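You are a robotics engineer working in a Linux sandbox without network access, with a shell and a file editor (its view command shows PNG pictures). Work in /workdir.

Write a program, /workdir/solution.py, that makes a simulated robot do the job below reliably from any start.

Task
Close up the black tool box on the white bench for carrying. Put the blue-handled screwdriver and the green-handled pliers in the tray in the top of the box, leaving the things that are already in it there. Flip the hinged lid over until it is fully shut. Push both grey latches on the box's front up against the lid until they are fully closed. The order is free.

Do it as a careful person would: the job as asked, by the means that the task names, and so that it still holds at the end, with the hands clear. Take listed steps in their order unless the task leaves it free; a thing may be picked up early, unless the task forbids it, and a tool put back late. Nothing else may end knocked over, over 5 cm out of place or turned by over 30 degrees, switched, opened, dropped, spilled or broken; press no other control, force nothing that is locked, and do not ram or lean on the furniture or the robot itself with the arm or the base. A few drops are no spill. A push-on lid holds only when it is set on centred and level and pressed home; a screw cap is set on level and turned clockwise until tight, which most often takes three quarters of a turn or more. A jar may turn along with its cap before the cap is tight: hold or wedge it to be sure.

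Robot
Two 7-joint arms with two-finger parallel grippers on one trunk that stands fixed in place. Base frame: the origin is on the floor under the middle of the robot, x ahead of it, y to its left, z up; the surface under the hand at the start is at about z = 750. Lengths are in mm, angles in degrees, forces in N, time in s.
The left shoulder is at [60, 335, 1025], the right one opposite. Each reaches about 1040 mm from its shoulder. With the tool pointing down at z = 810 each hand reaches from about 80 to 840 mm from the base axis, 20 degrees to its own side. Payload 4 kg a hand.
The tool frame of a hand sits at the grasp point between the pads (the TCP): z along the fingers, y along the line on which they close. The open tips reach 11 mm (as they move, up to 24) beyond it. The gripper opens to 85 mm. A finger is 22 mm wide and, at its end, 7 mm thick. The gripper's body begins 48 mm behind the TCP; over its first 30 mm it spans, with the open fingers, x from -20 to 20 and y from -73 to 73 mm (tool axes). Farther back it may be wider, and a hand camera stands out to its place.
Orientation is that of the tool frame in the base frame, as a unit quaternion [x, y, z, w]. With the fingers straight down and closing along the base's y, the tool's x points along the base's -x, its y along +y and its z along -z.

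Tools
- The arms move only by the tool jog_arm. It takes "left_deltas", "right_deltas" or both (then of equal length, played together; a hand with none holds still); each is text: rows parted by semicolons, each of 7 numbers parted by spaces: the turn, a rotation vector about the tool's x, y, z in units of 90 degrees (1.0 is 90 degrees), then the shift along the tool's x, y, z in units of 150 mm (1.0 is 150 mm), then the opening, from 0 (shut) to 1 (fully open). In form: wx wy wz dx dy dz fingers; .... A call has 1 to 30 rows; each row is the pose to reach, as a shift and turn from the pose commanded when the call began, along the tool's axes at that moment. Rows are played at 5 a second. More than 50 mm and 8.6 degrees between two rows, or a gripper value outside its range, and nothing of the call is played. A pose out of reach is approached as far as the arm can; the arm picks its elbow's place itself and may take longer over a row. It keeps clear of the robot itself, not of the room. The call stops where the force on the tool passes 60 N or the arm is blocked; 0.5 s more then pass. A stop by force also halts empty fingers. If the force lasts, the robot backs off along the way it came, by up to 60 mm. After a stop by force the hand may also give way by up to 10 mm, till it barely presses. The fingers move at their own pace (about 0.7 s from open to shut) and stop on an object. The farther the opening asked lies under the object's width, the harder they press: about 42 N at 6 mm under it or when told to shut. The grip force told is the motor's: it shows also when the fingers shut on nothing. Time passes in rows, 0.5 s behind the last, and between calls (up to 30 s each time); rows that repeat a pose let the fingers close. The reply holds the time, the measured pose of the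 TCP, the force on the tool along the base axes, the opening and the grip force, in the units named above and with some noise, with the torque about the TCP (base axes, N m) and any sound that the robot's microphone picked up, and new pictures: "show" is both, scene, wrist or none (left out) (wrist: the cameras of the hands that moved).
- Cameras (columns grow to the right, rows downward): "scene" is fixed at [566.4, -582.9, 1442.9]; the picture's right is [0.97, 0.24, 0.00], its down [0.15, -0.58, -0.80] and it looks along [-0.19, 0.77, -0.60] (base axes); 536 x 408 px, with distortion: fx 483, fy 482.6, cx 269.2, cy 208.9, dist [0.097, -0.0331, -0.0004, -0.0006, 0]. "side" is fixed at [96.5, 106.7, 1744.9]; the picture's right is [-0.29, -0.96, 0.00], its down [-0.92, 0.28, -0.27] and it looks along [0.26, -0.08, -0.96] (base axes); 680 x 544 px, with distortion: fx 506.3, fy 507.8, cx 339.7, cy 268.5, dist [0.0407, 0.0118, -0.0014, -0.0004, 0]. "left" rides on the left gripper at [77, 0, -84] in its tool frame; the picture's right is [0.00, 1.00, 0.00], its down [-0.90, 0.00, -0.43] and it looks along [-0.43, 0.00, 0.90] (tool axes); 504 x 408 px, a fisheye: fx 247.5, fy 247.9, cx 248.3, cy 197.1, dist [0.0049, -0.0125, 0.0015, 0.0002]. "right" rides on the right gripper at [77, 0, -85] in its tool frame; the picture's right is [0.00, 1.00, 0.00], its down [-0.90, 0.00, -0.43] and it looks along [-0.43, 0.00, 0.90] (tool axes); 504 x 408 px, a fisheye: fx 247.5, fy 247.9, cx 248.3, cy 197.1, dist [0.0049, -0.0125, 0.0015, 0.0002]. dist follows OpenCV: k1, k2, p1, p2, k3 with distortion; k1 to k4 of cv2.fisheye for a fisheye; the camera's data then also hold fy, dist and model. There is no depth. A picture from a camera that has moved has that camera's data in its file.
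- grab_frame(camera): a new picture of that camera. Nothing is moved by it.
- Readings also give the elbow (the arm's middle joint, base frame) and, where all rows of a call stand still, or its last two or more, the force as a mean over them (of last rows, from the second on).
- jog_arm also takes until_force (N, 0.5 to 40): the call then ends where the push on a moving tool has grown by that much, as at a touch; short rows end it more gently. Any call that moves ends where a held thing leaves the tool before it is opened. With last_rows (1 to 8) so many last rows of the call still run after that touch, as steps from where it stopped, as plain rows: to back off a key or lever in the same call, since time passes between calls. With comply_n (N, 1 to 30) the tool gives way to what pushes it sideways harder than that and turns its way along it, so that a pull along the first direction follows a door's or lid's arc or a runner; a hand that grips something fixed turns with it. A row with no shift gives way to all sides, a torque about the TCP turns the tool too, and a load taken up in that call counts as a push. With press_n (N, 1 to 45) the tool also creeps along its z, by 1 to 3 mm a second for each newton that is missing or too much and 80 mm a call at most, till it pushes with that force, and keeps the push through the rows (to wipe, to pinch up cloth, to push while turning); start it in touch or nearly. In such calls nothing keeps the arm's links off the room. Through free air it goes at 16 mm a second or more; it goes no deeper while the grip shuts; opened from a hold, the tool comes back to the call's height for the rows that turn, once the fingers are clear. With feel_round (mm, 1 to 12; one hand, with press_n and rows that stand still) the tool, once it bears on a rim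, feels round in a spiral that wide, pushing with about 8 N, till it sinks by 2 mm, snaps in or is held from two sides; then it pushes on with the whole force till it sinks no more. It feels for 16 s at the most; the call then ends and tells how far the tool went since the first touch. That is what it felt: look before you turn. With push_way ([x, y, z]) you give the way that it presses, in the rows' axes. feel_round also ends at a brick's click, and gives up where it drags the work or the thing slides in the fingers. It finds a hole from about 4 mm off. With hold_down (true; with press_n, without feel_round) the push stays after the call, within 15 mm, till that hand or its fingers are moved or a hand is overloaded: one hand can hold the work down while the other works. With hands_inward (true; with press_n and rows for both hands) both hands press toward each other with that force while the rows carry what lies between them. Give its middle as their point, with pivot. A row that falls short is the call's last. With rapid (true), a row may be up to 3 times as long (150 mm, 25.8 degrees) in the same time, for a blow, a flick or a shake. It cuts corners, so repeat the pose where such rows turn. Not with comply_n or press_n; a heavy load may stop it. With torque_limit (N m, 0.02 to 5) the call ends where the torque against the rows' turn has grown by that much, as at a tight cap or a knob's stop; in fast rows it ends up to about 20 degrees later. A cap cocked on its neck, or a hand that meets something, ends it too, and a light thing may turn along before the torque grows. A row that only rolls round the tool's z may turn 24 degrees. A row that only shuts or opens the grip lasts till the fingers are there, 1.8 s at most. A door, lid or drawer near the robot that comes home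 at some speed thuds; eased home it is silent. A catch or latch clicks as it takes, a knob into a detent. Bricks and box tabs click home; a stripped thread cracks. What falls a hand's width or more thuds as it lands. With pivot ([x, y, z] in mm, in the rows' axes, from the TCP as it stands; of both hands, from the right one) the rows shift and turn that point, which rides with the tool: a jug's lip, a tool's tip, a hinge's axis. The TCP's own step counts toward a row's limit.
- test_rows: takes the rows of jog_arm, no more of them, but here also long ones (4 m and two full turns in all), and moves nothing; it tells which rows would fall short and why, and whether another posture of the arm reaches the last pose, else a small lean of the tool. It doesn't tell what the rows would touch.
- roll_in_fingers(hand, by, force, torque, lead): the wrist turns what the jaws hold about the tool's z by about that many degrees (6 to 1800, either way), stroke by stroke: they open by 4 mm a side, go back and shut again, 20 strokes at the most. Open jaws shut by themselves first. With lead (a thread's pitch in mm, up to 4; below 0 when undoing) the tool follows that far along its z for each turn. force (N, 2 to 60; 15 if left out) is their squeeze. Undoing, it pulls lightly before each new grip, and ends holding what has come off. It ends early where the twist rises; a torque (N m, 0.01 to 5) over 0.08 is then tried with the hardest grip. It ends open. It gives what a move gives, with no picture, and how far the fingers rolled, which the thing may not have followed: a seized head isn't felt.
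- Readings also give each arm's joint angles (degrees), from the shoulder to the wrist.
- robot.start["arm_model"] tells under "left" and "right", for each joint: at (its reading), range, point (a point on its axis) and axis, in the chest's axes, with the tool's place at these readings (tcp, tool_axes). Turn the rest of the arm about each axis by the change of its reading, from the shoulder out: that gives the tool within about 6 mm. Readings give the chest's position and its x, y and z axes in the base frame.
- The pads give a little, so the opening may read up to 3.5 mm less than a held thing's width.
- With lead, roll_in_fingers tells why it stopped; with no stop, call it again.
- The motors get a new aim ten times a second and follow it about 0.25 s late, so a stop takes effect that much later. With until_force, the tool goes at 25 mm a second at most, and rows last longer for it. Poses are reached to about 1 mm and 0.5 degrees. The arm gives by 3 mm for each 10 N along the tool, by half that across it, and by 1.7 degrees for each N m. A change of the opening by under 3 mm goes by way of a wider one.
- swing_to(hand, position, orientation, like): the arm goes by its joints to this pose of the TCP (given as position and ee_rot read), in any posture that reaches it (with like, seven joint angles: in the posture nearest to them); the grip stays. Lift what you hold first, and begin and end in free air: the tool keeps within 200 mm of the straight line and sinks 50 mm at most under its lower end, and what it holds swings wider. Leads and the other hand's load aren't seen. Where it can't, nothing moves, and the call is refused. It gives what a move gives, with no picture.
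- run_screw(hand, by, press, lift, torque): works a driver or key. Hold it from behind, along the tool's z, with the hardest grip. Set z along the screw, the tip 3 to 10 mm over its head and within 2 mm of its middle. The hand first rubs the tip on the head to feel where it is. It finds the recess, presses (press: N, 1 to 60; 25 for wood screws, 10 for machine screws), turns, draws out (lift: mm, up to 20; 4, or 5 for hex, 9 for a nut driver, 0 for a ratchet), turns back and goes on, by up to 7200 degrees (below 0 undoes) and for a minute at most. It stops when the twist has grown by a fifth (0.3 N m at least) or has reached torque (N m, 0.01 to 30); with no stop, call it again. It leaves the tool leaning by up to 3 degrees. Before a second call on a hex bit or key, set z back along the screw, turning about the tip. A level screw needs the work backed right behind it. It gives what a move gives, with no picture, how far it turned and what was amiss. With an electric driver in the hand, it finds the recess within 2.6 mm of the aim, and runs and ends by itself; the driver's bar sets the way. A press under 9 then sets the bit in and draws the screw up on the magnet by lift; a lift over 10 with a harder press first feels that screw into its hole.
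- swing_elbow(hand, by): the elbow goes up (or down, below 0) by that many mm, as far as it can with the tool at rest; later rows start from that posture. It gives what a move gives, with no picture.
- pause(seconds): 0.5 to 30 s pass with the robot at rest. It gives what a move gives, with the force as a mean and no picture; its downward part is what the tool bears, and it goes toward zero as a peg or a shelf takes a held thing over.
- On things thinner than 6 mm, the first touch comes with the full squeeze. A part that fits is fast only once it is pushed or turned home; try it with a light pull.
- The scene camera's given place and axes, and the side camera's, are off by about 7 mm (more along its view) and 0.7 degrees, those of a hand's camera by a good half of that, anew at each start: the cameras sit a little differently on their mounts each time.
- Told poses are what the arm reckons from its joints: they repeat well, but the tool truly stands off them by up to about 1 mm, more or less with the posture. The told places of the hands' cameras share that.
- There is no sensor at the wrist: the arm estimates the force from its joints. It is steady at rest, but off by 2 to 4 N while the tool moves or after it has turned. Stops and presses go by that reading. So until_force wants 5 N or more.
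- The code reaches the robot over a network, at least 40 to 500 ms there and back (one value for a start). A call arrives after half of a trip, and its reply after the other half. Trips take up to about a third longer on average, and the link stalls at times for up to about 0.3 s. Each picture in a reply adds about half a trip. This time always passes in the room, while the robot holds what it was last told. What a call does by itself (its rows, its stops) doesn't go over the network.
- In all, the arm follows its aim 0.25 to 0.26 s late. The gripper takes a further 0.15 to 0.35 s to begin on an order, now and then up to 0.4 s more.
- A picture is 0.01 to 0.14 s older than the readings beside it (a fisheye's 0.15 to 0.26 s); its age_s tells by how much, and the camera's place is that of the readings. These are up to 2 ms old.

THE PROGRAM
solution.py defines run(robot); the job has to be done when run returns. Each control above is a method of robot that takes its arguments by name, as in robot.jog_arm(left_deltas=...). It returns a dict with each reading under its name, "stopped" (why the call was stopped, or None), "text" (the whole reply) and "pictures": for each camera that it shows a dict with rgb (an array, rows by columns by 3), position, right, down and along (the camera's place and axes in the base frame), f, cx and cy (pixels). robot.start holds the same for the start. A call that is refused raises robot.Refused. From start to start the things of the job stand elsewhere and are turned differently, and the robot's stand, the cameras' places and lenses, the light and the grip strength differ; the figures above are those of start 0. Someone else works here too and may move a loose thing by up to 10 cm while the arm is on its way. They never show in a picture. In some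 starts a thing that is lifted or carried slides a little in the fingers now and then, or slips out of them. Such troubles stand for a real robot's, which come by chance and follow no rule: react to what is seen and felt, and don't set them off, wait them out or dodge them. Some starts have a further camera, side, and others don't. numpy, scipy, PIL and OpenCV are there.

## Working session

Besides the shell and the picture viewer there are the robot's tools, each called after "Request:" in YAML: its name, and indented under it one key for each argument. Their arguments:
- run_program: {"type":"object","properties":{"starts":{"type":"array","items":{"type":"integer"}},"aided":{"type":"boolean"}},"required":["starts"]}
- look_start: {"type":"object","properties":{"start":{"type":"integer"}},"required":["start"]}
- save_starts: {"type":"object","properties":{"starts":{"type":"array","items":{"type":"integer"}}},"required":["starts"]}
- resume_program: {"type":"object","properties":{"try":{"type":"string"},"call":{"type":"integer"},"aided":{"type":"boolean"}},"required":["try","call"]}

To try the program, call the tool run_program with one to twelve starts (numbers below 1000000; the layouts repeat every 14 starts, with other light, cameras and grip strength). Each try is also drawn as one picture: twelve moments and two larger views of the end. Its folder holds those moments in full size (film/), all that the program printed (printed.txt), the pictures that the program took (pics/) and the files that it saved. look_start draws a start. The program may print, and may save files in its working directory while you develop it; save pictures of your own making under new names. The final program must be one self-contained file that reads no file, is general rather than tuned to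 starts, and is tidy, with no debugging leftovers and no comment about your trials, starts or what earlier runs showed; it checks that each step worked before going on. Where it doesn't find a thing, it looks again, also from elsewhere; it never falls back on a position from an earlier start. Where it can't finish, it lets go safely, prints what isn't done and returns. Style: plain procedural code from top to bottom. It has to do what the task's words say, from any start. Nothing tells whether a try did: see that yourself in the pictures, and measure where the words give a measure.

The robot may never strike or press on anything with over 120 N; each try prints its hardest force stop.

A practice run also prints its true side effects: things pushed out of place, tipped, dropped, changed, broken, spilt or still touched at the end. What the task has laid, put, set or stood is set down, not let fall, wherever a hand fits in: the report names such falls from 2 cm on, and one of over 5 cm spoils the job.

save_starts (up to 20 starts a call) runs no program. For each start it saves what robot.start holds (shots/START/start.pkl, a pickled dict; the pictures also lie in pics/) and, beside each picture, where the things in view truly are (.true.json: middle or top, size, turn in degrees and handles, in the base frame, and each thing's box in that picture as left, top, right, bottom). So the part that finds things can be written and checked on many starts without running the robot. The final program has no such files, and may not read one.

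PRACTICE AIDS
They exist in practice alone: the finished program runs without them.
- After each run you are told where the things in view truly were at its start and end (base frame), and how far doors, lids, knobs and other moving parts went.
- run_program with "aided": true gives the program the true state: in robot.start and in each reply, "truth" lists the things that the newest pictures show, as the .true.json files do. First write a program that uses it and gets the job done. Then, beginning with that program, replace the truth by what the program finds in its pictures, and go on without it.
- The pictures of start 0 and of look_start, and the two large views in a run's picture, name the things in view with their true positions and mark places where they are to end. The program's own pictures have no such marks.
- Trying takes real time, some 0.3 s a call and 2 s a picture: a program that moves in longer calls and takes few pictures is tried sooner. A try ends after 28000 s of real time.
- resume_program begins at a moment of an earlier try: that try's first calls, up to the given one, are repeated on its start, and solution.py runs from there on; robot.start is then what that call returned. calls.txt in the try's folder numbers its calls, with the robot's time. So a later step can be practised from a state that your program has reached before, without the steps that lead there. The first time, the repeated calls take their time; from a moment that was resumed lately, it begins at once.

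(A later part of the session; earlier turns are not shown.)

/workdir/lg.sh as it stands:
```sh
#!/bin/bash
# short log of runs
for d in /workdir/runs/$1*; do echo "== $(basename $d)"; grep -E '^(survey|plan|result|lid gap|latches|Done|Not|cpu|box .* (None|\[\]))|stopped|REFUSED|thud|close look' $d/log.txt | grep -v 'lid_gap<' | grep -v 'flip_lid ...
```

Request:
run_program:
  starts: [7,11]
  aided: true

```text
start 7: the program ran to its end; ended at 617 s after 197 calls; force stops 0; side effects: green pliers was let fall 2 cm into its place; picture: runs/017_start7/film.png
truly, at the start (base frame, mm): blue screwdriver middle [314.0, 110.0, 762.0], turned 8.0 degrees; tool box tray top [570.0, 30.0, 836.0], turned 90.0 degrees; green pliers middle [323.0, -30.0, 756.0], turned 180.0 degrees; tool box lid middle [758.0, 30.0, 975.0], turned to 119.0 degrees (shut 0.0, open 119.0); left tool box latch middle [418.0, -120.0, 860.0], turned to 75.4 degrees (shut 0.0, open 165.0); right tool box latch middle [418.0, 180.0, 860.0], turned to 75.4 degrees (shut 0.0, open 165.0); tool tray middle [570.0, 30.0, 847.0], turned 90.0 degrees; marking crayon middle [512.0, 79.0, 843.0], turned 96.0 degrees; open tool box middle [568.0, 30.0, 815.0], turned 90.0 degrees; steel bracket middle [636.0, 150.0, 844.0], turned 90.0 degrees; long coir sheet middle [375.0, -329.0, 751.0], its own corners [[176.0, -264.0, 751.0], [178.0, -364.0, 751.0], [572.0, -426.0, 751.0], [579.0, -246.0, 751.0]], 100% lying open; pale coir ply middle [365.0, -329.0, 752.0], its own corners [[196.0, -265.0, 752.0], [199.0, -364.0, 752.0], [532.0, -426.0, 752.0], [537.0, -243.0, 752.0]], 100% lying open; tiny coir wisp middle [216.0, -248.0, 754.0]; wooden stirring stick middle [460.0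, 385.0, 753.0], turned 2.0 degrees
truly, at the end (base frame, mm): blue screwdriver middle [571.0, -80.0, 848.0], turned -90.0 degrees; tool box tray top [566.0, 30.0, 836.0], turned 89.0 degrees; green pliers middle [481.0, -62.0, 856.0], turned 82.0 degrees; tool box lid middle [758.0, 30.0, 975.0], turned to 119.0 degrees (shut 0.0, open 119.0); left tool box latch middle [418.0, -120.0, 860.0], turned to 75.6 degrees (shut 0.0, open 165.0); right tool box latch middle [418.0, 180.0, 860.0], turned to 75.6 degrees (shut 0.0, open 165.0); water spray trigger middle [629.0, 570.0, 930.0], turned to -0.0 degrees (shut 0.0, open 20.0); kitchen scale middle [380.0, 510.0, 759.0], turned 90.0 degrees; wooden stirring stick middle [460.0, 385.0, 753.0], turned 2.0 degrees; measuring jug middle [635.0, 440.0, 822.0], turned -30.0 degrees; pale coir ply middle [365.0, -329.0, 752.0], its own corners [[196.0, -265.0, 752.0], [199.0, -364.0, 752.0], [532.0, -426.0, 752.0], [537.0, -243.0, 752.0]], 100% lying open; long coir sheet middle [375.0, -329.0, 751.0], its own corners [[176.0, -264.0, 751.0], [178.0, -364.0, 751.0], [572.0, -426.0, 751.0], [579.0, -246.0, 751.0]], 100% lying open; kitchen scale tare button middle [466.0, 565.0, 769.0], slid to -0.0 (shut 0.0, open 2.0)
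truly, parts that move: tool box lid turns from 0 (shut) to 119 (open) degrees: 119 at the start, 119 to 119 on the way, 119 at the end; left tool box latch turns from 0 (shut) to 165 (open) degrees: 75.4 at the start, 75.4 to 75.6 on the way, 75.6 at the end; right tool box latch turns from 0 (shut) to 165 (open) degrees: 75.4 at the start, 75.4 to 75.6 on the way, 75.6 at the end; water spray trigger turns from 0 (shut) to 20 (open) degrees: -0 at the start, -0 to -0 on the way, -0 at the end; kitchen scale tare button slides from 0 (shut) to 2 (open) mm: -0 at the start, -0 to -0 on the way, -0 at the end
Not done: the pliers didn't get into the tray; lid and latches are left open.

start 11: the program ran to its end; ended at 433 s after 143 calls; force stops 0; side effects: blue driver was dropped, not set down; pliers was dropped, not set down; blue screwdriver was let fall 7 cm into its place; green pliers was let fall 6 cm into its place; picture: runs/017_start11/film.png
truly, at the start (base frame, mm): blue screwdriver middle [304.0, 113.0, 762.0], turned 165.0 degrees; tool box tray top [540.0, 69.0, 836.0], turned 90.0 degrees; green pliers middle [331.0, -45.0, 756.0], turned -89.0 degrees; tool box lid middle [728.0, 69.0, 975.0], turned to 119.0 degrees (shut 0.0, open 119.0); left tool box latch middle [388.0, -81.0, 860.0], turned to 75.4 degrees (shut 0.0, open 165.0); right tool box latch middle [388.0, 219.0, 860.0], turned to 75.4 degrees (shut 0.0, open 165.0); tool tray middle [540.0, 69.0, 847.0], turned 90.0 degrees; marking crayon middle [482.0, 118.0, 843.0], turned 96.0 degrees; open tool box middle [538.0, 69.0, 815.0], turned 90.0 degrees; steel bracket middle [606.0, 189.0, 844.0], turned 90.0 degrees; long coir sheet middle [375.0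, -329.0, 751.0], its own corners [[176.0, -264.0, 751.0], [178.0, -364.0, 751.0], [572.0, -426.0, 751.0], [579.0, -246.0, 751.0]], 100% lying open; pale coir ply middle [365.0, -329.0, 752.0], its own corners [[196.0, -265.0, 752.0], [199.0, -364.0, 752.0], [532.0, -426.0, 752.0], [537.0, -243.0, 752.0]], 100% lying open
truly, at the end (base frame, mm): blue screwdriver middle [630.0, 54.0, 848.0], turned 87.0 degrees; tool box tray top [549.0, 72.0, 836.0], turned 89.0 degrees; green pliers middle [476.0, -24.0, 851.0], turned -91.0 degrees; tool box lid middle [549.0, 72.0, 902.0], turned to -0.0 degrees (shut 0.0, open 119.0); left tool box latch middle [432.0, -77.0, 885.0], turned to -0.0 degrees (shut 0.0, open 165.0); right tool box latch middle [435.0, 223.0, 885.0], turned to 0.1 degrees (shut 0.0, open 165.0); water spray trigger middle [629.0, 570.0, 930.0], turned to -0.0 degrees (shut 0.0, open 20.0); kitchen scale middle [380.0, 510.0, 759.0], turned 90.0 degrees; wooden stirring stick middle [460.0, 385.0, 753.0], turned 2.0 degrees; measuring jug middle [635.0, 440.0, 822.0], turned -30.0 degrees; pale coir ply middle [365.0, -329.0, 752.0], its own corners [[196.0, -265.0, 752.0], [199.0, -364.0, 752.0], [532.0, -426.0, 752.0], [537.0, -243.0, 752.0]], 100% lying open; long coir sheet middle [375.0, -329.0, 751.0], its own corners [[176.0, -264.0, 751.0], [178.0, -364.0, 751.0], [572.0, -426.0, 751.0], [579.0, -246.0, 751.0]], 100% lying open; kitchen scale tare button middle [466.0, 565.0, 769.0], slid to -0.0 (shut 0.0, open 2.0)
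truly, parts that move: tool box lid turns from 0 (shut) to 119 (open) degrees: 119 at the start, -0 to 119 on the way, -0 at the end; left tool box latch turns from 0 (shut) to 165 (open) degrees: 75.4 at the start, 0 to 165 on the way, -0 at the end; right tool box latch turns from 0 (shut) to 165 (open) degrees: 75.4 at the start, 0.1 to 165 on the way, 0.1 at the end; water spray trigger turns from 0 (shut) to 20 (open) degrees: -0 at the start, -0 to -0 on the way, -0 at the end; kitchen scale tare button slides from 0 (shut) to 2 (open) mm: -0 at the start, -0 to -0 on the way, -0 at the end
Done: both tools are in the tray, the lid is shut and both latches are closed.
```

```bash
cd /workdir; ./lg.sh 017 120 | grep -v -e '^Not' -e '^cpu'  -e '^Done' | sed 's/ *\[ *0\. *0\. */ [/; s/\(0\.[0-9][0-9]\)[0-9]*$/\1/' | head -90
```

```text
== 017_start11
survey {'pliers': ([330, -44, 750], -91), 'screwdriver': ([304, 114, 750], 165)}
plan carry pliers left [11.  0. 26.] [ 0.5   0.   -0.87] 52 [[-206, -114, 750], [-206, -114, 762], [-217, -104, 762], [-
   close look pliers 110 [2.6 0.2 0. ] [1.7] 0.93
   close look pliers 45 [-0.7 -0.1  0. ] [-0.1] 0.93
plan drop at [ -97. -106.  910.] [ -0.  -0. -90.]
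result False
survey {'pliers': None, 'screwdriver': ([304, 114, 750], 165)}
plan carry screwdriver right [-38.   0.  26.] [-1.] 51 [[-236, 42, 750], [-236, 42, 762], [-221, 42, 762], [-221
   close look screwdriver 110 [-3.4  1.1  0. ] [-0.1] 0.80
   close look screwdriver 45 [-0.6 -0.   0. ] [0.8] 0.92
plan drop at [-87. -12. 910.] [96.]
result False
survey {'pliers': ([463, -28, 836], -91), 'screwdriver': ([624, 53, 836], 79)}
lid gap 1.9832192447006491
latches [162, 164]
latches [83, 165]
latches [0, 165]
latches [0, 72]
latches [0, 0]
== 017_start7
survey {'pliers': ([324, -31, 750], 180), 'screwdriver': ([316, 108, 750], 7)}
plan carry pliers right [22.  0. 26.] [-1.] 52 [[-246, -58, 750], [-246, -58, 762], [-246, -58, 762], [-246, -58
   close look pliers 110 [ 2.5 -2.   0. ] [0.] 0.91
   close look pliers 45 [-1.5 -0.   0. ] [0.] 0.91
plan drop at [-102.  -84.  910.] [90.]
result False
survey {'pliers': ([472, -73, 836], 76), 'screwdriver': ([316, 108, 750], 7)}
plan carry screwdriver right [-38.   0.  26.] [-1.] 51 [[-254, 80, 750], [-254, 80, 762], [-254, 80, 762], [-254
   close look screwdriver 110 [0.2 0.8 0. ] [0.1] 0.95
   close look screwdriver 45 [0.2 0.2 0. ] [0.2] 0.93
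plan drop at [-91. -40. 910.] [-87.]
result False
survey {'pliers': ([475, -72, 836], 76), 'screwdriver': ([600, 82, 836], 117)}
plan carry screwdriver left [-38.   0.  26.] [-1.] 51 [[30, 55, 836], [30, 55, 848], [30, 55, 848], [30, 55, 882
   close look screwdriver 110 [ 2.6 -7.1  0. ] [-9.] 0.92
   close look screwdriver 45 [0.8 1.9 0. ] [2.1] 0.90
result True
survey {'pliers': ([474, -72, 836], 76), 'screwdriver': ([569, -81, 836], -92)}
plan rake pliers right [10. 26. 26.] [17 -0.98] 0 [[-96, -99, 880], [-33, -115, 880]]
   close look pliers 110 [-4.1  3.   0. ] [19.4] 0.33
result False
survey {'pliers': ([475, -72, 836], 75), 'screwdriver': ([569, -82, 836], -92)}
plan rake pliers right [10. 26. 27.] [17 -0.98] 0 [[-95, -99, 880], [-32, -116, 880]]
   close look pliers 110 [10.4  1.2  0. ] [11.7] 0.73
result False
survey {'pliers': ([474, -72, 836], 76), 'screwdriver': ([569, -80, 836], -92)}
plan rake pliers right [10. 26. 27.] [17 -0.98] 0 [[-95, -100, 880], [-32, -115, 880]]
   close look pliers 110 [10.3  0.4  0. ] [11.3] 0.72
result False
survey {'pliers': ([474, -72, 836], 76), 'screwdriver': ([569, -82, 836], -92)}
plan rake pliers right [10. 26. 26.] [17 -0.98] 0 [[-96, -100, 880], [-33, -115, 880]]
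   close look pliers 110 [9.8 4.3 0. ] [17.9] 0.41
result False
survey {'pliers': ([474, -72, 836], 76), 'screwdriver': ([569, -82, 836], -92)}
plan rake pliers right [10. 26. 26.] [17 -0.98] 0 [[-95, -100, 880], [-32, -115, 880]]
   close look pliers 110 [9.4 4.3 0. ] [17.6] 0.38
result False
survey {'pliers': ([474, -72, 836], 77), 'screwdriver': ([569, -82, 836], -92)}
plan rake pliers right [10. 26. 27.] [17 -0.98] 0 [[-96, -99, 880], [-33, -114, 880]]
   close look pliers 110 [17.6 22.6  0. ] [8.] 0.13
result False
survey {'pliers': ([474, -72, 836], 76), 'screwdriver': ([569, -81, 836], -92)}
plan rake pliers right [10. 26. 27.] [17 -0.98] 0 [[-96, -100, 880], [-33, -115, 880]]
   close look pliers 110 [7.9 3.9 0. ] [14.2] 0.23
result False
survey {'pliers': ([474, -72, 836], 76), 'screwdriver': ([569, -81, 836], -93)}
plan rake pliers right [30. 26. 26.] [17 -0.98] 0 [[-95, -100, 880], [-32, -116, 880]]
   close look pliers 110 [-2.2  3.2  0. ] [19.5] 0.34
result False
survey {'pliers': ([474, -72, 836], 76), 'screwdriver': ([569, -82, 836], -92)}
plan rake pliers right [30. 26. 26.] [17 -0.98] 0 [[-95, -99, 880], [-32, -114, 880]]
   close look pliers 110 [-1.   3.4  0. ] [18.5] 0.35
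result False
survey {'pliers': ([474, -73, 836], 76), 'screwdriver': ([569, -82, 836], -92)}
plan rake pliers right [30. 24. 27.] [17 -0.98] 0 [[-96, -100, 880], [-33, -115, 880]]
   close look pliers 110 [12.2 -0.7  0. ] [10.5] 0.74
result False
survey {'pliers': ([474, -71, 836], 77), 'screwdriver': ([570, -82, 836], -93)}
plan rake pliers right [30. 24. 27.] [17 -0.98] 0 [[-96, -98, 880], [-33, -113, 880]]
   close look pliers 110 [10.6 -0.9  0. ] [10.3] 0.74
result False
survey {'pliers': ([474, -73, 836], 76), 'screwdriver': ([569, -82, 836], -92)}
plan rake pliers right [30. 26. 26.] [17 -0.98] 0 [[-95, -99, 880], [-32, -115, 880]]
   close look pliers 110 [0.] [0. 0. 0.] 1
   close look pliers 45 [0.] [0. 0. 0.] 1
result True
survey {'pliers': None, 'screwdriver': ([569, -82, 836], -92)}
```

```bash
cd /workdir && cat mk.sh && wc -l dev/*.py && cat dev/a_head.py dev/b_geom.py dev/c_arm.py
```

```text
#!/bin/bash
cd /workdir/dev
if [ "$1" = final ]; then cat a_head.py b_geom.py c_arm.py d_see.py e_plan.py f_steps.py | grep -v '#DEBUG' > ../solution.py
else cat a_head.py b_geom.py c_arm.py d_see.py e_plan.py f_steps.py $1 debug.py > ../solution.py; fi
cat a_head.py b_geom.py c_arm.py d_see.py e_plan.py f_steps.py > ../sol.py
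   92 dev/a_head.py
   53 dev/b_geom.py
  132 dev/c_arm.py
  269 dev/d_see.py
   42 dev/debug.py
  218 dev/e_plan.py
    7 dev/ed.py
  299 dev/f_steps.py
   37 dev/lib0.py
   20 dev/off1.py
   13 dev/off10.py
   18 dev/off2.py
   17 dev/off3.py
   21 dev/off4.py
   20 dev/off5.py
   22 dev/off6.py
   27 dev/off7.py
   24 dev/off8.py
   10 dev/off9.py
   55 dev/t1.py
    9 dev/t2.py
   13 dev/t_drop.py
   25 dev/t_drop2.py
    6 dev/t_slant.py
   31 dev/t_wall.py
   20 dev/t_wall2.py
   19 dev/t_wall3.py
   15 dev/vis.py
 1534 total
"""Put the screwdriver and the pliers in the tool box's tray, shut the lid and close both latches.

Lengths are in mm, angles in degrees. The box frame has its origin on the floor under the middle of
the box, x from the latches toward the hinge and z up. A pose is a pair: place, rotation matrix.
"""
import functools
import itertools

import cv2
import numpy as np
from scipy.ndimage import map_coordinates
from scipy.optimize import least_squares, minimize
from scipy.spatial.distance import cdist
from scipy.spatial.transform import Rotation

X, Y, Z = np.eye(3)
DOWN = np.diag([-1.0, 1.0, -1.0])
SIDE = {"left": 1, "right": -1}
OTHER = {"left": "right", "right": "left"}
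WIDE_OPEN = 85.0

BENCH_Z = 750.0
TRAY_Z = BENCH_Z + 86
RIM_Z = BENCH_Z + 130
BOX_HALF = (112.0, 240.0)
LID_HALF = (117.0, 242.0)
TRAY_HALF = (98.0, 218.0)
HINGE = np.array([117.0, 0.0, RIM_Z + 2])
LID_THICK, LID_OPEN = 24.0, 119.0
LATCH_PIVOTS = [np.array([-117.0, y, BENCH_Z + 101]) for y in (-150.0, 150.0)]
LATCH_LENGTH, LATCH_HALF, LATCH_TAB, LATCH_PINCH = 60.0, 20.0, 10.0, 33.0
LATCH_OUT, LATCH_HOME = 76.0, 7.0

CARRY_Z = RIM_Z + 30
TRAVEL_Z = RIM_Z + 130
HOVER = 110.0
MARGIN = 6.0
FINGER_LIFT = 1.5
EDGE_ROOM = 60.0
AHEAD = np.array([550.0, 0.0, 0.0]), np.eye(3)
TOP_VIEWS = [("right", (-105, 0, 390)), ("right", (-105, 0, 400)), ("left", (-105, 0, 430)), ("left", (-105, 0, 390))]
BENCH_VIEWS = [("right", [(-230, -120, 410), (-230, 120, 410)]),
               ("left", [(-260, 0, 330), (-200, 300, 430)]),
               ("right", [(-200, -300, 430)])]

CAMERA_AT = np.array([77.0, 0.0, -84.5])
GRID = 2.0
BENCH_PATCH = np.arange(-480, 120, GRID), np.arange(-500, 500, GRID), BENCH_Z
TRAY_PATCH = np.arange(-110, 111, GRID), np.arange(-236, 237, GRID), TRAY_Z
PAD_FLANK = (44.2, 49.7), (-26.0, 9.0)


def beads(*corners):
    """Balls (x, y, z, radius) strung densely along straight lines."""
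    return np.vstack([np.linspace(a, b, int(np.linalg.norm(np.subtract(a, b)) / (0.7 * min(a[3], b[3]))) + 2)
                      for a, b in zip(corners, corners[1:])])


def both_sides(balls):
    return np.vstack([balls, balls * [1, -1, 1, 1]])


# Behind the fingers: palm, wrist, the block on one side, and the two cameras on the other.
HAND_BODY = np.vstack([beads((0, -20, -72, 22), (0, 20, -72, 22)),
                       beads((0, 0, -108, 40), (0, 0, -150, 42), (0, 0, -310, 48)),
                       both_sides(beads((-48, 12, -95, 11), (-48, 12, -116, 11))),
                       beads((50, 0, -118, 10), (84, 0, -100, 20)),
                       beads((62, -32, -155, 18), (62, 32, -155, 18))])

# A tool's frame lies under its middle on what it rests on, x toward its tip.
# A grip is its place along the tool, the width there and its cost; from DRAG_COST on it is only fit to drag.
# Hooks are places along the tool behind which shut fingers can rake it.
DRAG_COST = 100
TOOLS = {
    "pliers": {
        "height": 7.0,
        "handle": both_sides(beads((-77, 20.5, 7, 5.5), (-43, 23.5, 7, 5.5), (8, 8, 7, 5.5))),
        "steel": both_sides(beads((14, 7, 7, 5), (32, 8, 7, 5), (78, 0, 7, 3))),
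        "grips": [(22, 26, 0), (-48, 57, 45)],
        "hooks": (10, 30, 50, 68, -35, -50, -68),
    },
    "screwdriver": {
        "height": 12.5,
        "handle": np.vstack([beads((-71, -6, 12.5, 6), (-71, 6, 12.5, 6)),
                             beads((-65, 0, 12.5, 12.5), (-31, 0, 12.5, 12.5), (-17, 0, 12.5, 8), (-10, 0, 12.5, 9))]),
        "steel": beads((0, 0, 12.5, 3), (74, 0, 12.5, 3.5)),
        "grips": [(-38, 25, 0), (-28, 25, 12), (-52, 25, 20), (-10, 19, 100), (20, 6, 110), (50, 6, 120)],
        "hooks": (5, -15, 30, -38, 60, -60),
    },
}


# ---------------------------------------------------------------- geometry

def turn(axis, degrees):
    return cv2.Rodrigues(np.radians(degrees) * np.asarray(axis, float))[0]


def turn_between(first, second):
    """The rotation vector, in degrees and in the first's axes, that leads to the second."""
    return Rotation.from_matrix(first.T @ second).as_rotvec(degrees=True)


def flat_pose(x, y, yaw, z=0.0):
    return np.array([x, y, z], float), turn(Z, yaw)


def to_base(frame, points):
    return np.asarray(points, float) @ frame[1].T + frame[0]


def to_frame(frame, points):
    return (np.asarray(points, float) - frame[0]) @ frame[1]


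def compose(frame, pose):
    return to_base(frame, pose[0]), frame[1] @ pose[1]


def relative(frame, pose):
    return to_frame(frame, pose[0]), frame[1].T @ pose[1]


def shifted(pose, shift):
    return pose[0] + shift, pose[1]


def at_height(pose, z):
    return shifted(pose, (z - pose[0][2]) * Z)


def backed(pose, distance):
    return shifted(pose, -distance * pose[1][:, 2])


def fill_in(poses, step, swing):
    """The way through the poses, without the first, in steps of at most step mm and swing degrees."""
    way = []
    for (p0, r0), (p1, r1) in zip(poses, poses[1:]):
        spin = turn_between(r0, r1)
        count = int(max(np.linalg.norm(p1 - p0) / step, np.linalg.norm(spin) / swing)) + 1
        way += [(p0 + (p1 - p0) * i / count, r0 @ turn(spin, i / count)) for i in range(1, count + 1)]
    return way


# ---------------------------------------------------------------- arm postures

def arm_shape(job, hand, joints):
    """The tool's pose, and each joint's point and axis, at these joint angles."""
    start = job["robot"].start
    model = start["arm_model"][hand]
    link = np.array(start["chest position"]), np.array(start["chest axes"]).T
    points, axes = [], []
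    for point, axis, angle, at in zip(model["point"], model["axis"], joints, model["at"]):
        points.append(to_base(link, point))
        axes.append(link[1] @ axis)
        spin = turn(axis, angle - at)
        link = compose(link, (point - spin @ point, spin))
    return compose(link, (model["tcp"], np.array(model["tool_axes"]).T)), np.array(points), np.array(axes)


def solve_joints(job, hand, joints, pose):
    """The joint angles next to the given ones that reach the pose, or None."""
    joints = np.array(joints, float)
    for _ in range(30):
        (place, rot), points, axes = arm_shape(job, hand, joints)
        miss = np.r_[(pose[0] - place) / 300, cv2.Rodrigues(pose[1] @ rot.T)[0].ravel()]
        if np.linalg.norm(miss) < 0.003:
            return joints
        jacobian = np.hstack([np.cross(axes, place - points) / 300, axes]).T
        change = np.degrees(jacobian.T @ np.linalg.solve(jacobian @ jacobian.T + 0.002 * np.eye(6), miss))
        joints += change * min(1.0, 30 / np.abs(change).max())
    return None


def posture_room(job, hand, joints):
    """How far a posture keeps from joint ends, a stretched elbow, the bench and the trunk (about degrees)."""
    low, high = np.array(job["robot"].start["arm_model"][hand]["range"]).T
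    _, points, _ = arm_shape(job, hand, joints)
    forearm = np.linspace(points[3], points[5], 6)
    return min((joints - low).min(), (high - joints).min(), joints[3] - 15,
               (points[3, 2] - BENCH_Z - 300) / 5, (np.hypot(*forearm[:, :2].T).min() - 100) / 3)


def best_posture(job, hand, poses):
    """The posture at the first pose that leaves most room on the way through all, and that room."""
    side = SIDE[hand]
    way = fill_in(poses, 80, 25)
    wrist = backed(poses[0], 310)[0] - [60, 335 * side, 0]
    bearing = -side * np.degrees(np.arctan2(wrist[1], wrist[0]))
    best = None, -np.inf
    for swivel in (0, -25, 25, -50, 50):
        seed = np.array([bearing + swivel, 25, swivel, 90, 0, 65, 0], float)
        roll = arm_shape(job, hand, seed)[0][1].T @ poses[0][1]
        seed[6] = side * np.degrees(np.arctan2(roll[1, 0] - roll[0, 1], roll[0, 0] + roll[1, 1]))
        first = solve_joints(job, hand, seed, poses[0])
        if first is None:
            continue
        joints = first = (first + 180) % 360 - 180
        room = posture_room(job, hand, first)
        for pose in way:
            joints = solve_joints(job, hand, joints, pose) if room > max(best[1], 0) else None
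            if joints is None:
                room = -np.inf
                break
            room = min(room, posture_room(job, hand, joints))
        if room > best[1]:
            best = first, room
        if room > 20:
            break
    return best


# ---------------------------------------------------------------- moving

def hand_pose(job, hand):
    reply = job["reply"]
    return np.array(reply[hand + "_position"], float), Rotation.from_quat(reply[hand + "_ee_rot"]).as_matrix()


def move(job, hand, poses, step=30.0, swing=7.0, rest=0, **options):
    """Take the hand through the poses along straight lines. True if it got to the last."""
    way = fill_in([hand_pose(job, hand)] + list(poses), step, swing)
    way += way[-1:] * rest
    for first in range(0, len(way), 30):
        here = hand_pose(job, hand)
        rows = [[*turn_between(here[1], rot) / 90, *to_frame(here, place) / 150, job["opening"][hand] / WIDE_OPEN]
                for place, rot in way[first:first + 30]]
        text = "; ".join(" ".join(f"{value:.5f}" for value in row) for row in rows)
        try:
            job["reply"] = job["robot"].jog_arm(**{hand + "_deltas": text}, **options)
        except job["robot"].Refused:
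            return False
        job["clicked"] |= "click" in job["reply"]["text"]
        if job["reply"]["stopped"]:
            return False
    return np.linalg.norm(hand_pose(job, hand)[0] - way[-1][0]) < 8


def set_fingers(job, hand, opening):
    """Open or shut the fingers where the hand is; gives the opening that they come to."""
    job["opening"][hand] = opening
    row = f"0 0 0 0 0 0 {opening / WIDE_OPEN:.4f}"
    job["reply"] = job["robot"].jog_arm(**{hand + "_deltas": "; ".join([row] * 3)})
    return job["reply"][hand + "_opening"]


def swing_to(job, hand, pose, joints=None):
    """Go through free air to a pose, in the given posture or else a roomy one."""
    if joints is None:
        joints = best_posture(job, hand, [pose])[0]
    if joints is None:
        return False
    try:
        job["reply"] = job["robot"].swing_to(hand=hand, position=pose[0].tolist(), like=joints.tolist(),
                                             orientation=Rotation.from_matrix(pose[1]).as_quat().tolist())
    except job["robot"].Refused:
        return False
    return not job["reply"]["stopped"]


def park(job, hand):
    """Put the hand high at its own side."""
    pose = np.array([390.0, 420.0 * SIDE[hand], 1180.0]), turn(Z, 60 * SIDE[hand]) @ DOWN
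    if np.linalg.norm(hand_pose(job, hand)[0] - pose[0]) > 20:
        swing_to(job, hand, pose)


def travel(job, hand, pose, joints=None):
    """Bring a hand to a high pose over the work, by way of its own side if need be, the other one out of the way."""
    park(job, OTHER[hand])
    if swing_to(job, hand, pose, joints):
        return True
    park(job, hand)
    return swing_to(job, hand, pose, joints)
```

```bash
cd /workdir && cat dev/d_see.py
```

```text
# ---------------------------------------------------------------- pictures

def make_view(job, hand, picture):
    """A hand camera's picture as layers of brightness and handle tints, with the camera's pose."""
    red, green, blue = cv2.split(cv2.GaussianBlur(picture["rgb"].astype(np.float32), (0, 0), 0.7))
    axes = np.column_stack([picture[axis] for axis in ("right", "down", "along")])
    return {"lens": picture, "eye": (picture["position"] + axes @ job["mount"][hand], axes),
            "light": np.log((red + green + blue) / 3 + 30),
            "pliers": (green - red) / (green + red + 30),
            "screwdriver": (blue - green) / (blue + green + 30)}


def take_view(job, hand):
    """A new view from a hand at rest, with its own fingers blanked out."""
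    job["reply"] = job["robot"].pause(seconds=0.5)
    view = make_view(job, hand, job["robot"].grab_frame(camera=hand)["pictures"][hand])
    fingers = carried(hand_pose(job, hand), finger_balls(job["reply"][hand + "_opening"]))
    radii = 2 + view["lens"]["f"] * fingers[:, 3] / np.linalg.norm(fingers[:, :3] - view["eye"][0], axis=1)
    for (column, row), radius in zip(project(view, fingers[:, :3]), radii):
        for layer in ("light", *TOOLS):
            cv2.circle(view[layer], (round(column), round(row)), round(radius), np.nan, -1)
    return view


def project(view, points):
    """Columns and rows at which the points show."""
    lens = view["lens"]
    x, y, z = np.moveaxis(to_frame(view["eye"], points), -1, 0)
    k = lens.get("dist", np.zeros(5))
    off_axis = np.hypot(x, y) + 1e-9
    angle = np.minimum(np.arctan2(off_axis, z), 1.5)
    if lens.get("model") == "fisheye":
        radius = angle * np.polyval([k[3], k[2], k[1], k[0], 1], angle ** 2)
    else:
        radius = np.tan(angle) * np.polyval([k[4], k[1], k[0], 1], np.tan(angle) ** 2)
    return np.stack([lens["cx"] + lens["f"] * radius * x / off_axis,
                     lens["cy"] + lens.get("fy", lens["f"]) * radius * y / off_axis], -1)


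def sample(view, layer, points):
    """A layer's values where the points show; NaN outside the picture."""
    pixels = project(view, points)
    values = map_coordinates(view[layer], [pixels[..., 1], pixels[..., 0]], order=1, cval=np.nan)
    lens = view["lens"]
    return np.where(np.linalg.norm(pixels - [lens["cx"], lens["cy"]], axis=-1) < lens["f"], values, np.nan)


def level_grid(xs, ys, z):
    return np.stack([*np.meshgrid(xs, ys, indexing="ij"), np.full((len(xs), len(ys)), z)], -1)


def look_from(job, first_hand, spots):
    """Views from camera spots (x, y and height over the bench); by the other hand or turned round, if out of reach."""
    views = []
    for x, y, height in spots:
        for rot, hand in itertools.product((DOWN, turn(Z, 180) @ DOWN), (first_hand, OTHER[first_hand])):
            pose = compose(job["box"], (np.array([x, y, BENCH_Z + height]) - rot @ CAMERA_AT, rot))
            joints, room = best_posture(job, hand, [pose])
            if room > 5 and travel(job, hand, pose, joints):
                views.append(take_view(job, hand))
                break
    return views


def fit_mount(view, pose):
    """How far a hand's camera sits from its told place, judged by the light flanks of its open pads."""
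    (inner, outer), (rear, tip) = PAD_FLANK
    edges = ([((11, inner, z), Y) for z in np.linspace(rear + 2, tip - 4, 10)]
             + [((11, outer, z), -Y) for z in np.linspace(rear + 2, tip - 14, 6)]
             + [((11, y, rear), Z) for y in np.linspace(inner + 1.5, outer - 1, 6)])
    points, lighter = (np.vstack([part, part * [1, -1, 1]]) for part in np.moveaxis(np.array(edges), 1, 0))
    shift = np.zeros(3)
    for step, gap in ((1.4, 1.5), (0.2, 1.0)):
        shifts = shift + step * np.array(list(itertools.product(range(-12, 13), repeat=3)))
        light, dark = (sample(view, "light", to_base(pose, points + way * lighter - shifts[:, None]))
                       for way in (gap, -gap))
        scores = np.tanh(2 * (light - dark)).mean(1)
        shift = shifts[scores.argmax()]
    return view["eye"][1].T @ pose[1] @ shift


# ---------------------------------------------------------------- finding the box

def box_outline(shut):
    """Points on the front and end edges of the rim, or of the shut lid, and their outward directions."""
    (depth, width), z = BOX_HALF, HINGE[2] + LID_THICK if shut else RIM_Z - 3
    front = [(-depth, y, z) for y in np.r_[-205:-189:15, -90:91:15, 190:206:15]]
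    ends = [(x, side * width, z) for side in (-1, 1) for x in range(-75, 76, 15)]
    return np.array(front + ends), np.array([-X] * len(front) + [Y * np.sign(y) for _, y, _ in ends])


def search_box(views, near, shut):
    """The rough pose, around the given one, at which the box's outline is dark within and bright without."""
    shifts = level_grid(np.arange(-150, 151, 10), np.arange(-200, 201, 10), 0).reshape(-1, 3)
    points, outward = box_outline(shut)
    best, best_score = near, -np.inf
    for yaw in range(-27, 28, 3):
        rot = turn(Z, yaw)
        outer, inner = (near[0] + shifts[:, None] + (points + gap * outward)[::2] @ rot.T for gap in (8, -12))
        steps = np.hstack([sample(view, "light", outer) - sample(view, "light", inner) for view in views])
        scores = np.nan_to_num(np.tanh(steps * (4 if shut else 1))).mean(1) - np.linalg.norm(shifts, axis=1) / 1500
        if scores.max() > best_score:
            best, best_score = (near[0] + shifts[scores.argmax()], rot), scores.max()
    return best


def outline_gaps(view, box, shut, reach):
    """The outline's points that show clearly against the bench, their directions, and how far out they show."""
    points, outward = box_outline(shut)
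    offsets = np.arange(-reach - 2, reach + 2.1, 0.5)
    light = np.exp(sample(view, "light", to_base(box, points[:, None] + offsets[:, None] * outward[:, None])))
    rise = np.nan_to_num((light[:, 8:] - light[:, :-8]) / light.max(1, keepdims=True))
    weight = np.maximum(rise - 0.8 * rise.max(1, keepdims=True), 1e-9)
    against_bench = ((to_frame(box, view["eye"][0]) - points) * outward).sum(1) < 15
    clear = against_bench & (rise.max(1) > 0.12)
    return points[clear], outward[clear], (weight @ offsets[4:-4] / weight.sum(1))[clear]


def fit_box(views, box, shut):
    """Refine a rough pose of the box. None if its outline isn't there."""
    for reach in (18, 9, 5):
        points, outward, gaps = map(np.concatenate, zip(*(outline_gaps(view, box, shut, reach) for view in views)))
        if min(np.abs(outward[:, :2]).sum(0)) < 6:
            return None
        effect = np.column_stack([outward[:, :2], np.radians(np.cross(points, outward)[:, 2])])
        fit = least_squares(lambda change: effect @ change - gaps, np.zeros(3), loss="soft_l1")
        box = compose(box, flat_pose(*fit.x))
    return box if (np.abs(fit.fun) < 3).sum() >= 16 else None


def latch_angle(job, view, pivot):
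    """The angle at which a latch's outline shows darkest against the bench, seen from above."""
    eye = to_frame(job["box"], view["eye"][0])
    scores = []
    for angle in range(166):
        latch = pivot, turn(Y, -angle)
        tab = LATCH_TAB * np.sign(LATCH_LENGTH - to_frame(latch, eye)[2])
        end = to_base(latch, [(tab, y, LATCH_LENGTH) for y in range(-15, 16, 3)])
        flanks = [to_base(latch, [(0, side * LATCH_HALF, z) for z in range(30, 51, 5)]) for side in (-1, 1)]
        steps = [sample(view, "light", to_base(job["box"], edge + 3 * outward))
                 - sample(view, "light", to_base(job["box"], edge - 3 * outward))
                 for edge, outward in zip([end] + flanks, (-X, -Y, Y))]
        scores.append(np.nansum(np.tanh(2 * np.concatenate(steps))))
    return int(np.argmax(scores))


def bench_edge(job, views):
    """How far ahead of the robot the bright bench begins (base frame); 0 where that doesn't show."""
    x, y, _ = job["box"][0]
    xs = np.arange(0, x - BOX_HALF[0] - LATCH_LENGTH, 4.0)
    strip = level_grid(xs, y + np.arange(-200, 201, 10), BENCH_Z)
    light = merged(job, views, "light", to_frame(job["box"], strip))
    rise = np.median(np.nan_to_num(light[3:] - light[:-3]), axis=1)
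    return xs[:-3][rise > 0.35].max(initial=0)


# ---------------------------------------------------------------- finding the tools

def handle_depth(kind, x, y):
    """How far points of a tool's own plane lie inside its coloured handle."""
    parts = TOOLS[kind]["handle"]
    return (parts[:, 3] - np.hypot(x[..., None] - parts[:, 0], y[..., None] - parts[:, 1])).max(-1)


def handle_template(kind, x, y):
    """Weights that give the mean of the handle less the mean of its surroundings."""
    depth = handle_depth(kind, x, y)
    inside = np.clip(depth / 2 + 0.5, 0, 1)
    around = (depth > -12) * (1 - inside)
    return inside / inside.sum() - around / around.sum()


def hidden(job, view, points):
    """Which points of the bench the box or a latch hides in a view (box frame)."""
    eye = to_frame(job["box"], view["eye"][0])
    rim, latch = (points + (eye - points) * (z - points[..., 2:]) / (eye[2] - points[..., 2:])
                  for z in (RIM_Z, LATCH_PIVOTS[0][2] + 8))
    by_box = (np.abs(rim[..., :2]) < BOX_HALF).all(-1) | (np.abs(points[..., :2]) + 15 < BOX_HALF).all(-1)
    by_latch = ((np.abs(np.abs(latch[..., 1]) - LATCH_PIVOTS[1][1]) < LATCH_HALF + 3)
                & (np.abs(latch[..., 0] - LATCH_PIVOTS[1][0]) < LATCH_LENGTH + 4))
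    return (by_box | by_latch) & (points[..., 2] < TRAY_Z)


def merged(job, views, layer, points):
    """A layer's mean over the views that show the points (box frame); NaN where none does."""
    values = np.array([np.where(hidden(job, view, points), np.nan, sample(view, layer, to_base(job["box"], points)))
                       for view in views])
    count = np.isfinite(values).sum(0)
    return np.where(count > 0, np.nansum(values, 0) / np.maximum(count, 1), np.nan)


def shaft_darkness(job, views, lie):
    """How plainly a dark line, from 0 to about 1, runs where the screwdriver's shaft would be."""
    strip = level_grid(np.arange(6, 66, 2), np.arange(-10, 11, 2), TOOLS["screwdriver"]["height"])
    across = merged(job, views, "light", to_base(lie, strip)).reshape(5, 6, -1).mean(1)
    left, right = across[:, :1], across[:, -1:]
    dips = np.nan_to_num(np.minimum(left, right) - np.abs(left - right) / 2 - across).clip(0, 1)
    return (np.tanh(6 * dips[:, 2:-2].max(1)) + dips[:, 5]).mean() / 1.5


def match_tool(job, views, kind, xs, ys, floor, heading=Z):
    """The tool's best fitting pose on a level patch (box frame) and its likeness, from 0 to 1.

    Where it isn't plain which end is which, the tip is taken to point along the heading, if that is level.
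    """
    tint = merged(job, views, kind, level_grid(xs, ys, floor + TOOLS[kind]["height"]))
    if np.isnan(tint).all():
        return None, 0.0
    seen = np.isfinite(tint).astype(np.float32)
    tint = np.nan_to_num(np.clip(tint - np.clip(np.nanmedian(tint), -0.04, 0.02), 0, 0.12), nan=0.035)
    patch = level_grid(np.arange(-62, 63, GRID), np.arange(-62, 63, GRID), 0)
    middle = TOOLS[kind]["handle"][:, 0].mean()
    peaks = []
    for yaw in range(0, 360, 10):
        x, y, _ = np.moveaxis(patch @ turn(Z, yaw), -1, 0)
        weights = handle_template(kind, x + middle, y)
        scores = cv2.filter2D(tint, -1, weights, borderType=cv2.BORDER_CONSTANT)
        row, column = np.unravel_index(scores.argmax(), scores.shape)
        peaks.append((scores.max(), xs[row], ys[column], yaw))
    weights = handle_template(kind, patch[..., 0] + middle, patch[..., 1])
    patch, weights = patch[weights != 0], weights[weights != 0]

    def lie_of(guess):
        return compose(flat_pose(*guess, floor), flat_pose(-middle, 0, 0))

    def under(guess, layer):
        x, y, _ = to_base(flat_pose(*guess), patch).T
        return map_coordinates(layer, [(x - xs[0]) / GRID, (y - ys[0]) / GRID], order=1)

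    def misfit(guess):
        shaft = shaft_darkness(job, views, lie_of(guess)) if kind == "screwdriver" else 0
        return -weights @ under(guess, tint) - 0.05 * shaft

    guesses = [np.array(max(peaks)[1:], float) + [0, 0, flip] for flip in (0, 180)]
    simplex = np.vstack([np.zeros(3), np.diag([3.0, 3.0, 6.0])])
    best = min((minimize(misfit, guess, method="Nelder-Mead",
                         options={"initial_simplex": guess + simplex, "xatol": 0.2}) for guess in guesses),
               key=lambda fit: fit.fun - 0.02 * heading @ turn(Z, fit.x[2]) @ X).x
    shown = under(best, seen) > 0.99
    weights, tints = weights[shown], under(best, tint)[shown]
    if weights[weights > 0].sum() < 0.4 or weights[weights < 0].sum() > -0.2:
        return None, 0.0
    shape = np.cov(weights, tints)[0, 1] / weights.std() / np.hypot(tints.std(), 0.01)
    colour = (tints[weights > 0].mean() - tints[weights < 0].mean()) / 0.05
    return lie_of(best), shape * np.clip(colour, 0, 1)


def find_tool(job, views, kind, patches):
    """Where on these patches the tool lies (box frame), or None."""
    lie, likeness = max((match_tool(job, views, kind, *patch) for patch in patches), key=lambda fit: fit[1])
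    print('   find', kind, len(views), round(likeness, 2))  #DEBUG
    return lie if likeness > 0.5 else None


def tray_clutter(job, view, lies):
    """Balls on the outlines of whatever lies in the tray, the two tools aside."""
    points = level_grid(np.arange(-84, 89, GRID), np.arange(-200, 201, GRID), TRAY_Z + 8)
    busy = np.zeros(points.shape[:2], bool)
    for layer, least in (("light", 0.07), ("screwdriver", 0.04)):
        picture = cv2.GaussianBlur(sample(view, layer, to_base(job["box"], points)), (0, 0), 1)
        busy |= np.hypot(*np.gradient(picture)) > least
    spots = points[6:-6:2, 6:-6:2][busy[6:-6:2, 6:-6:2]]
    balls = np.column_stack([spots, np.ones(len(spots))])
    for kind, lie in lies.items():
        if lie is not None and len(balls):
            balls = balls[ball_gaps(balls, tool_balls(kind, lie)) > 12]
    return balls
```

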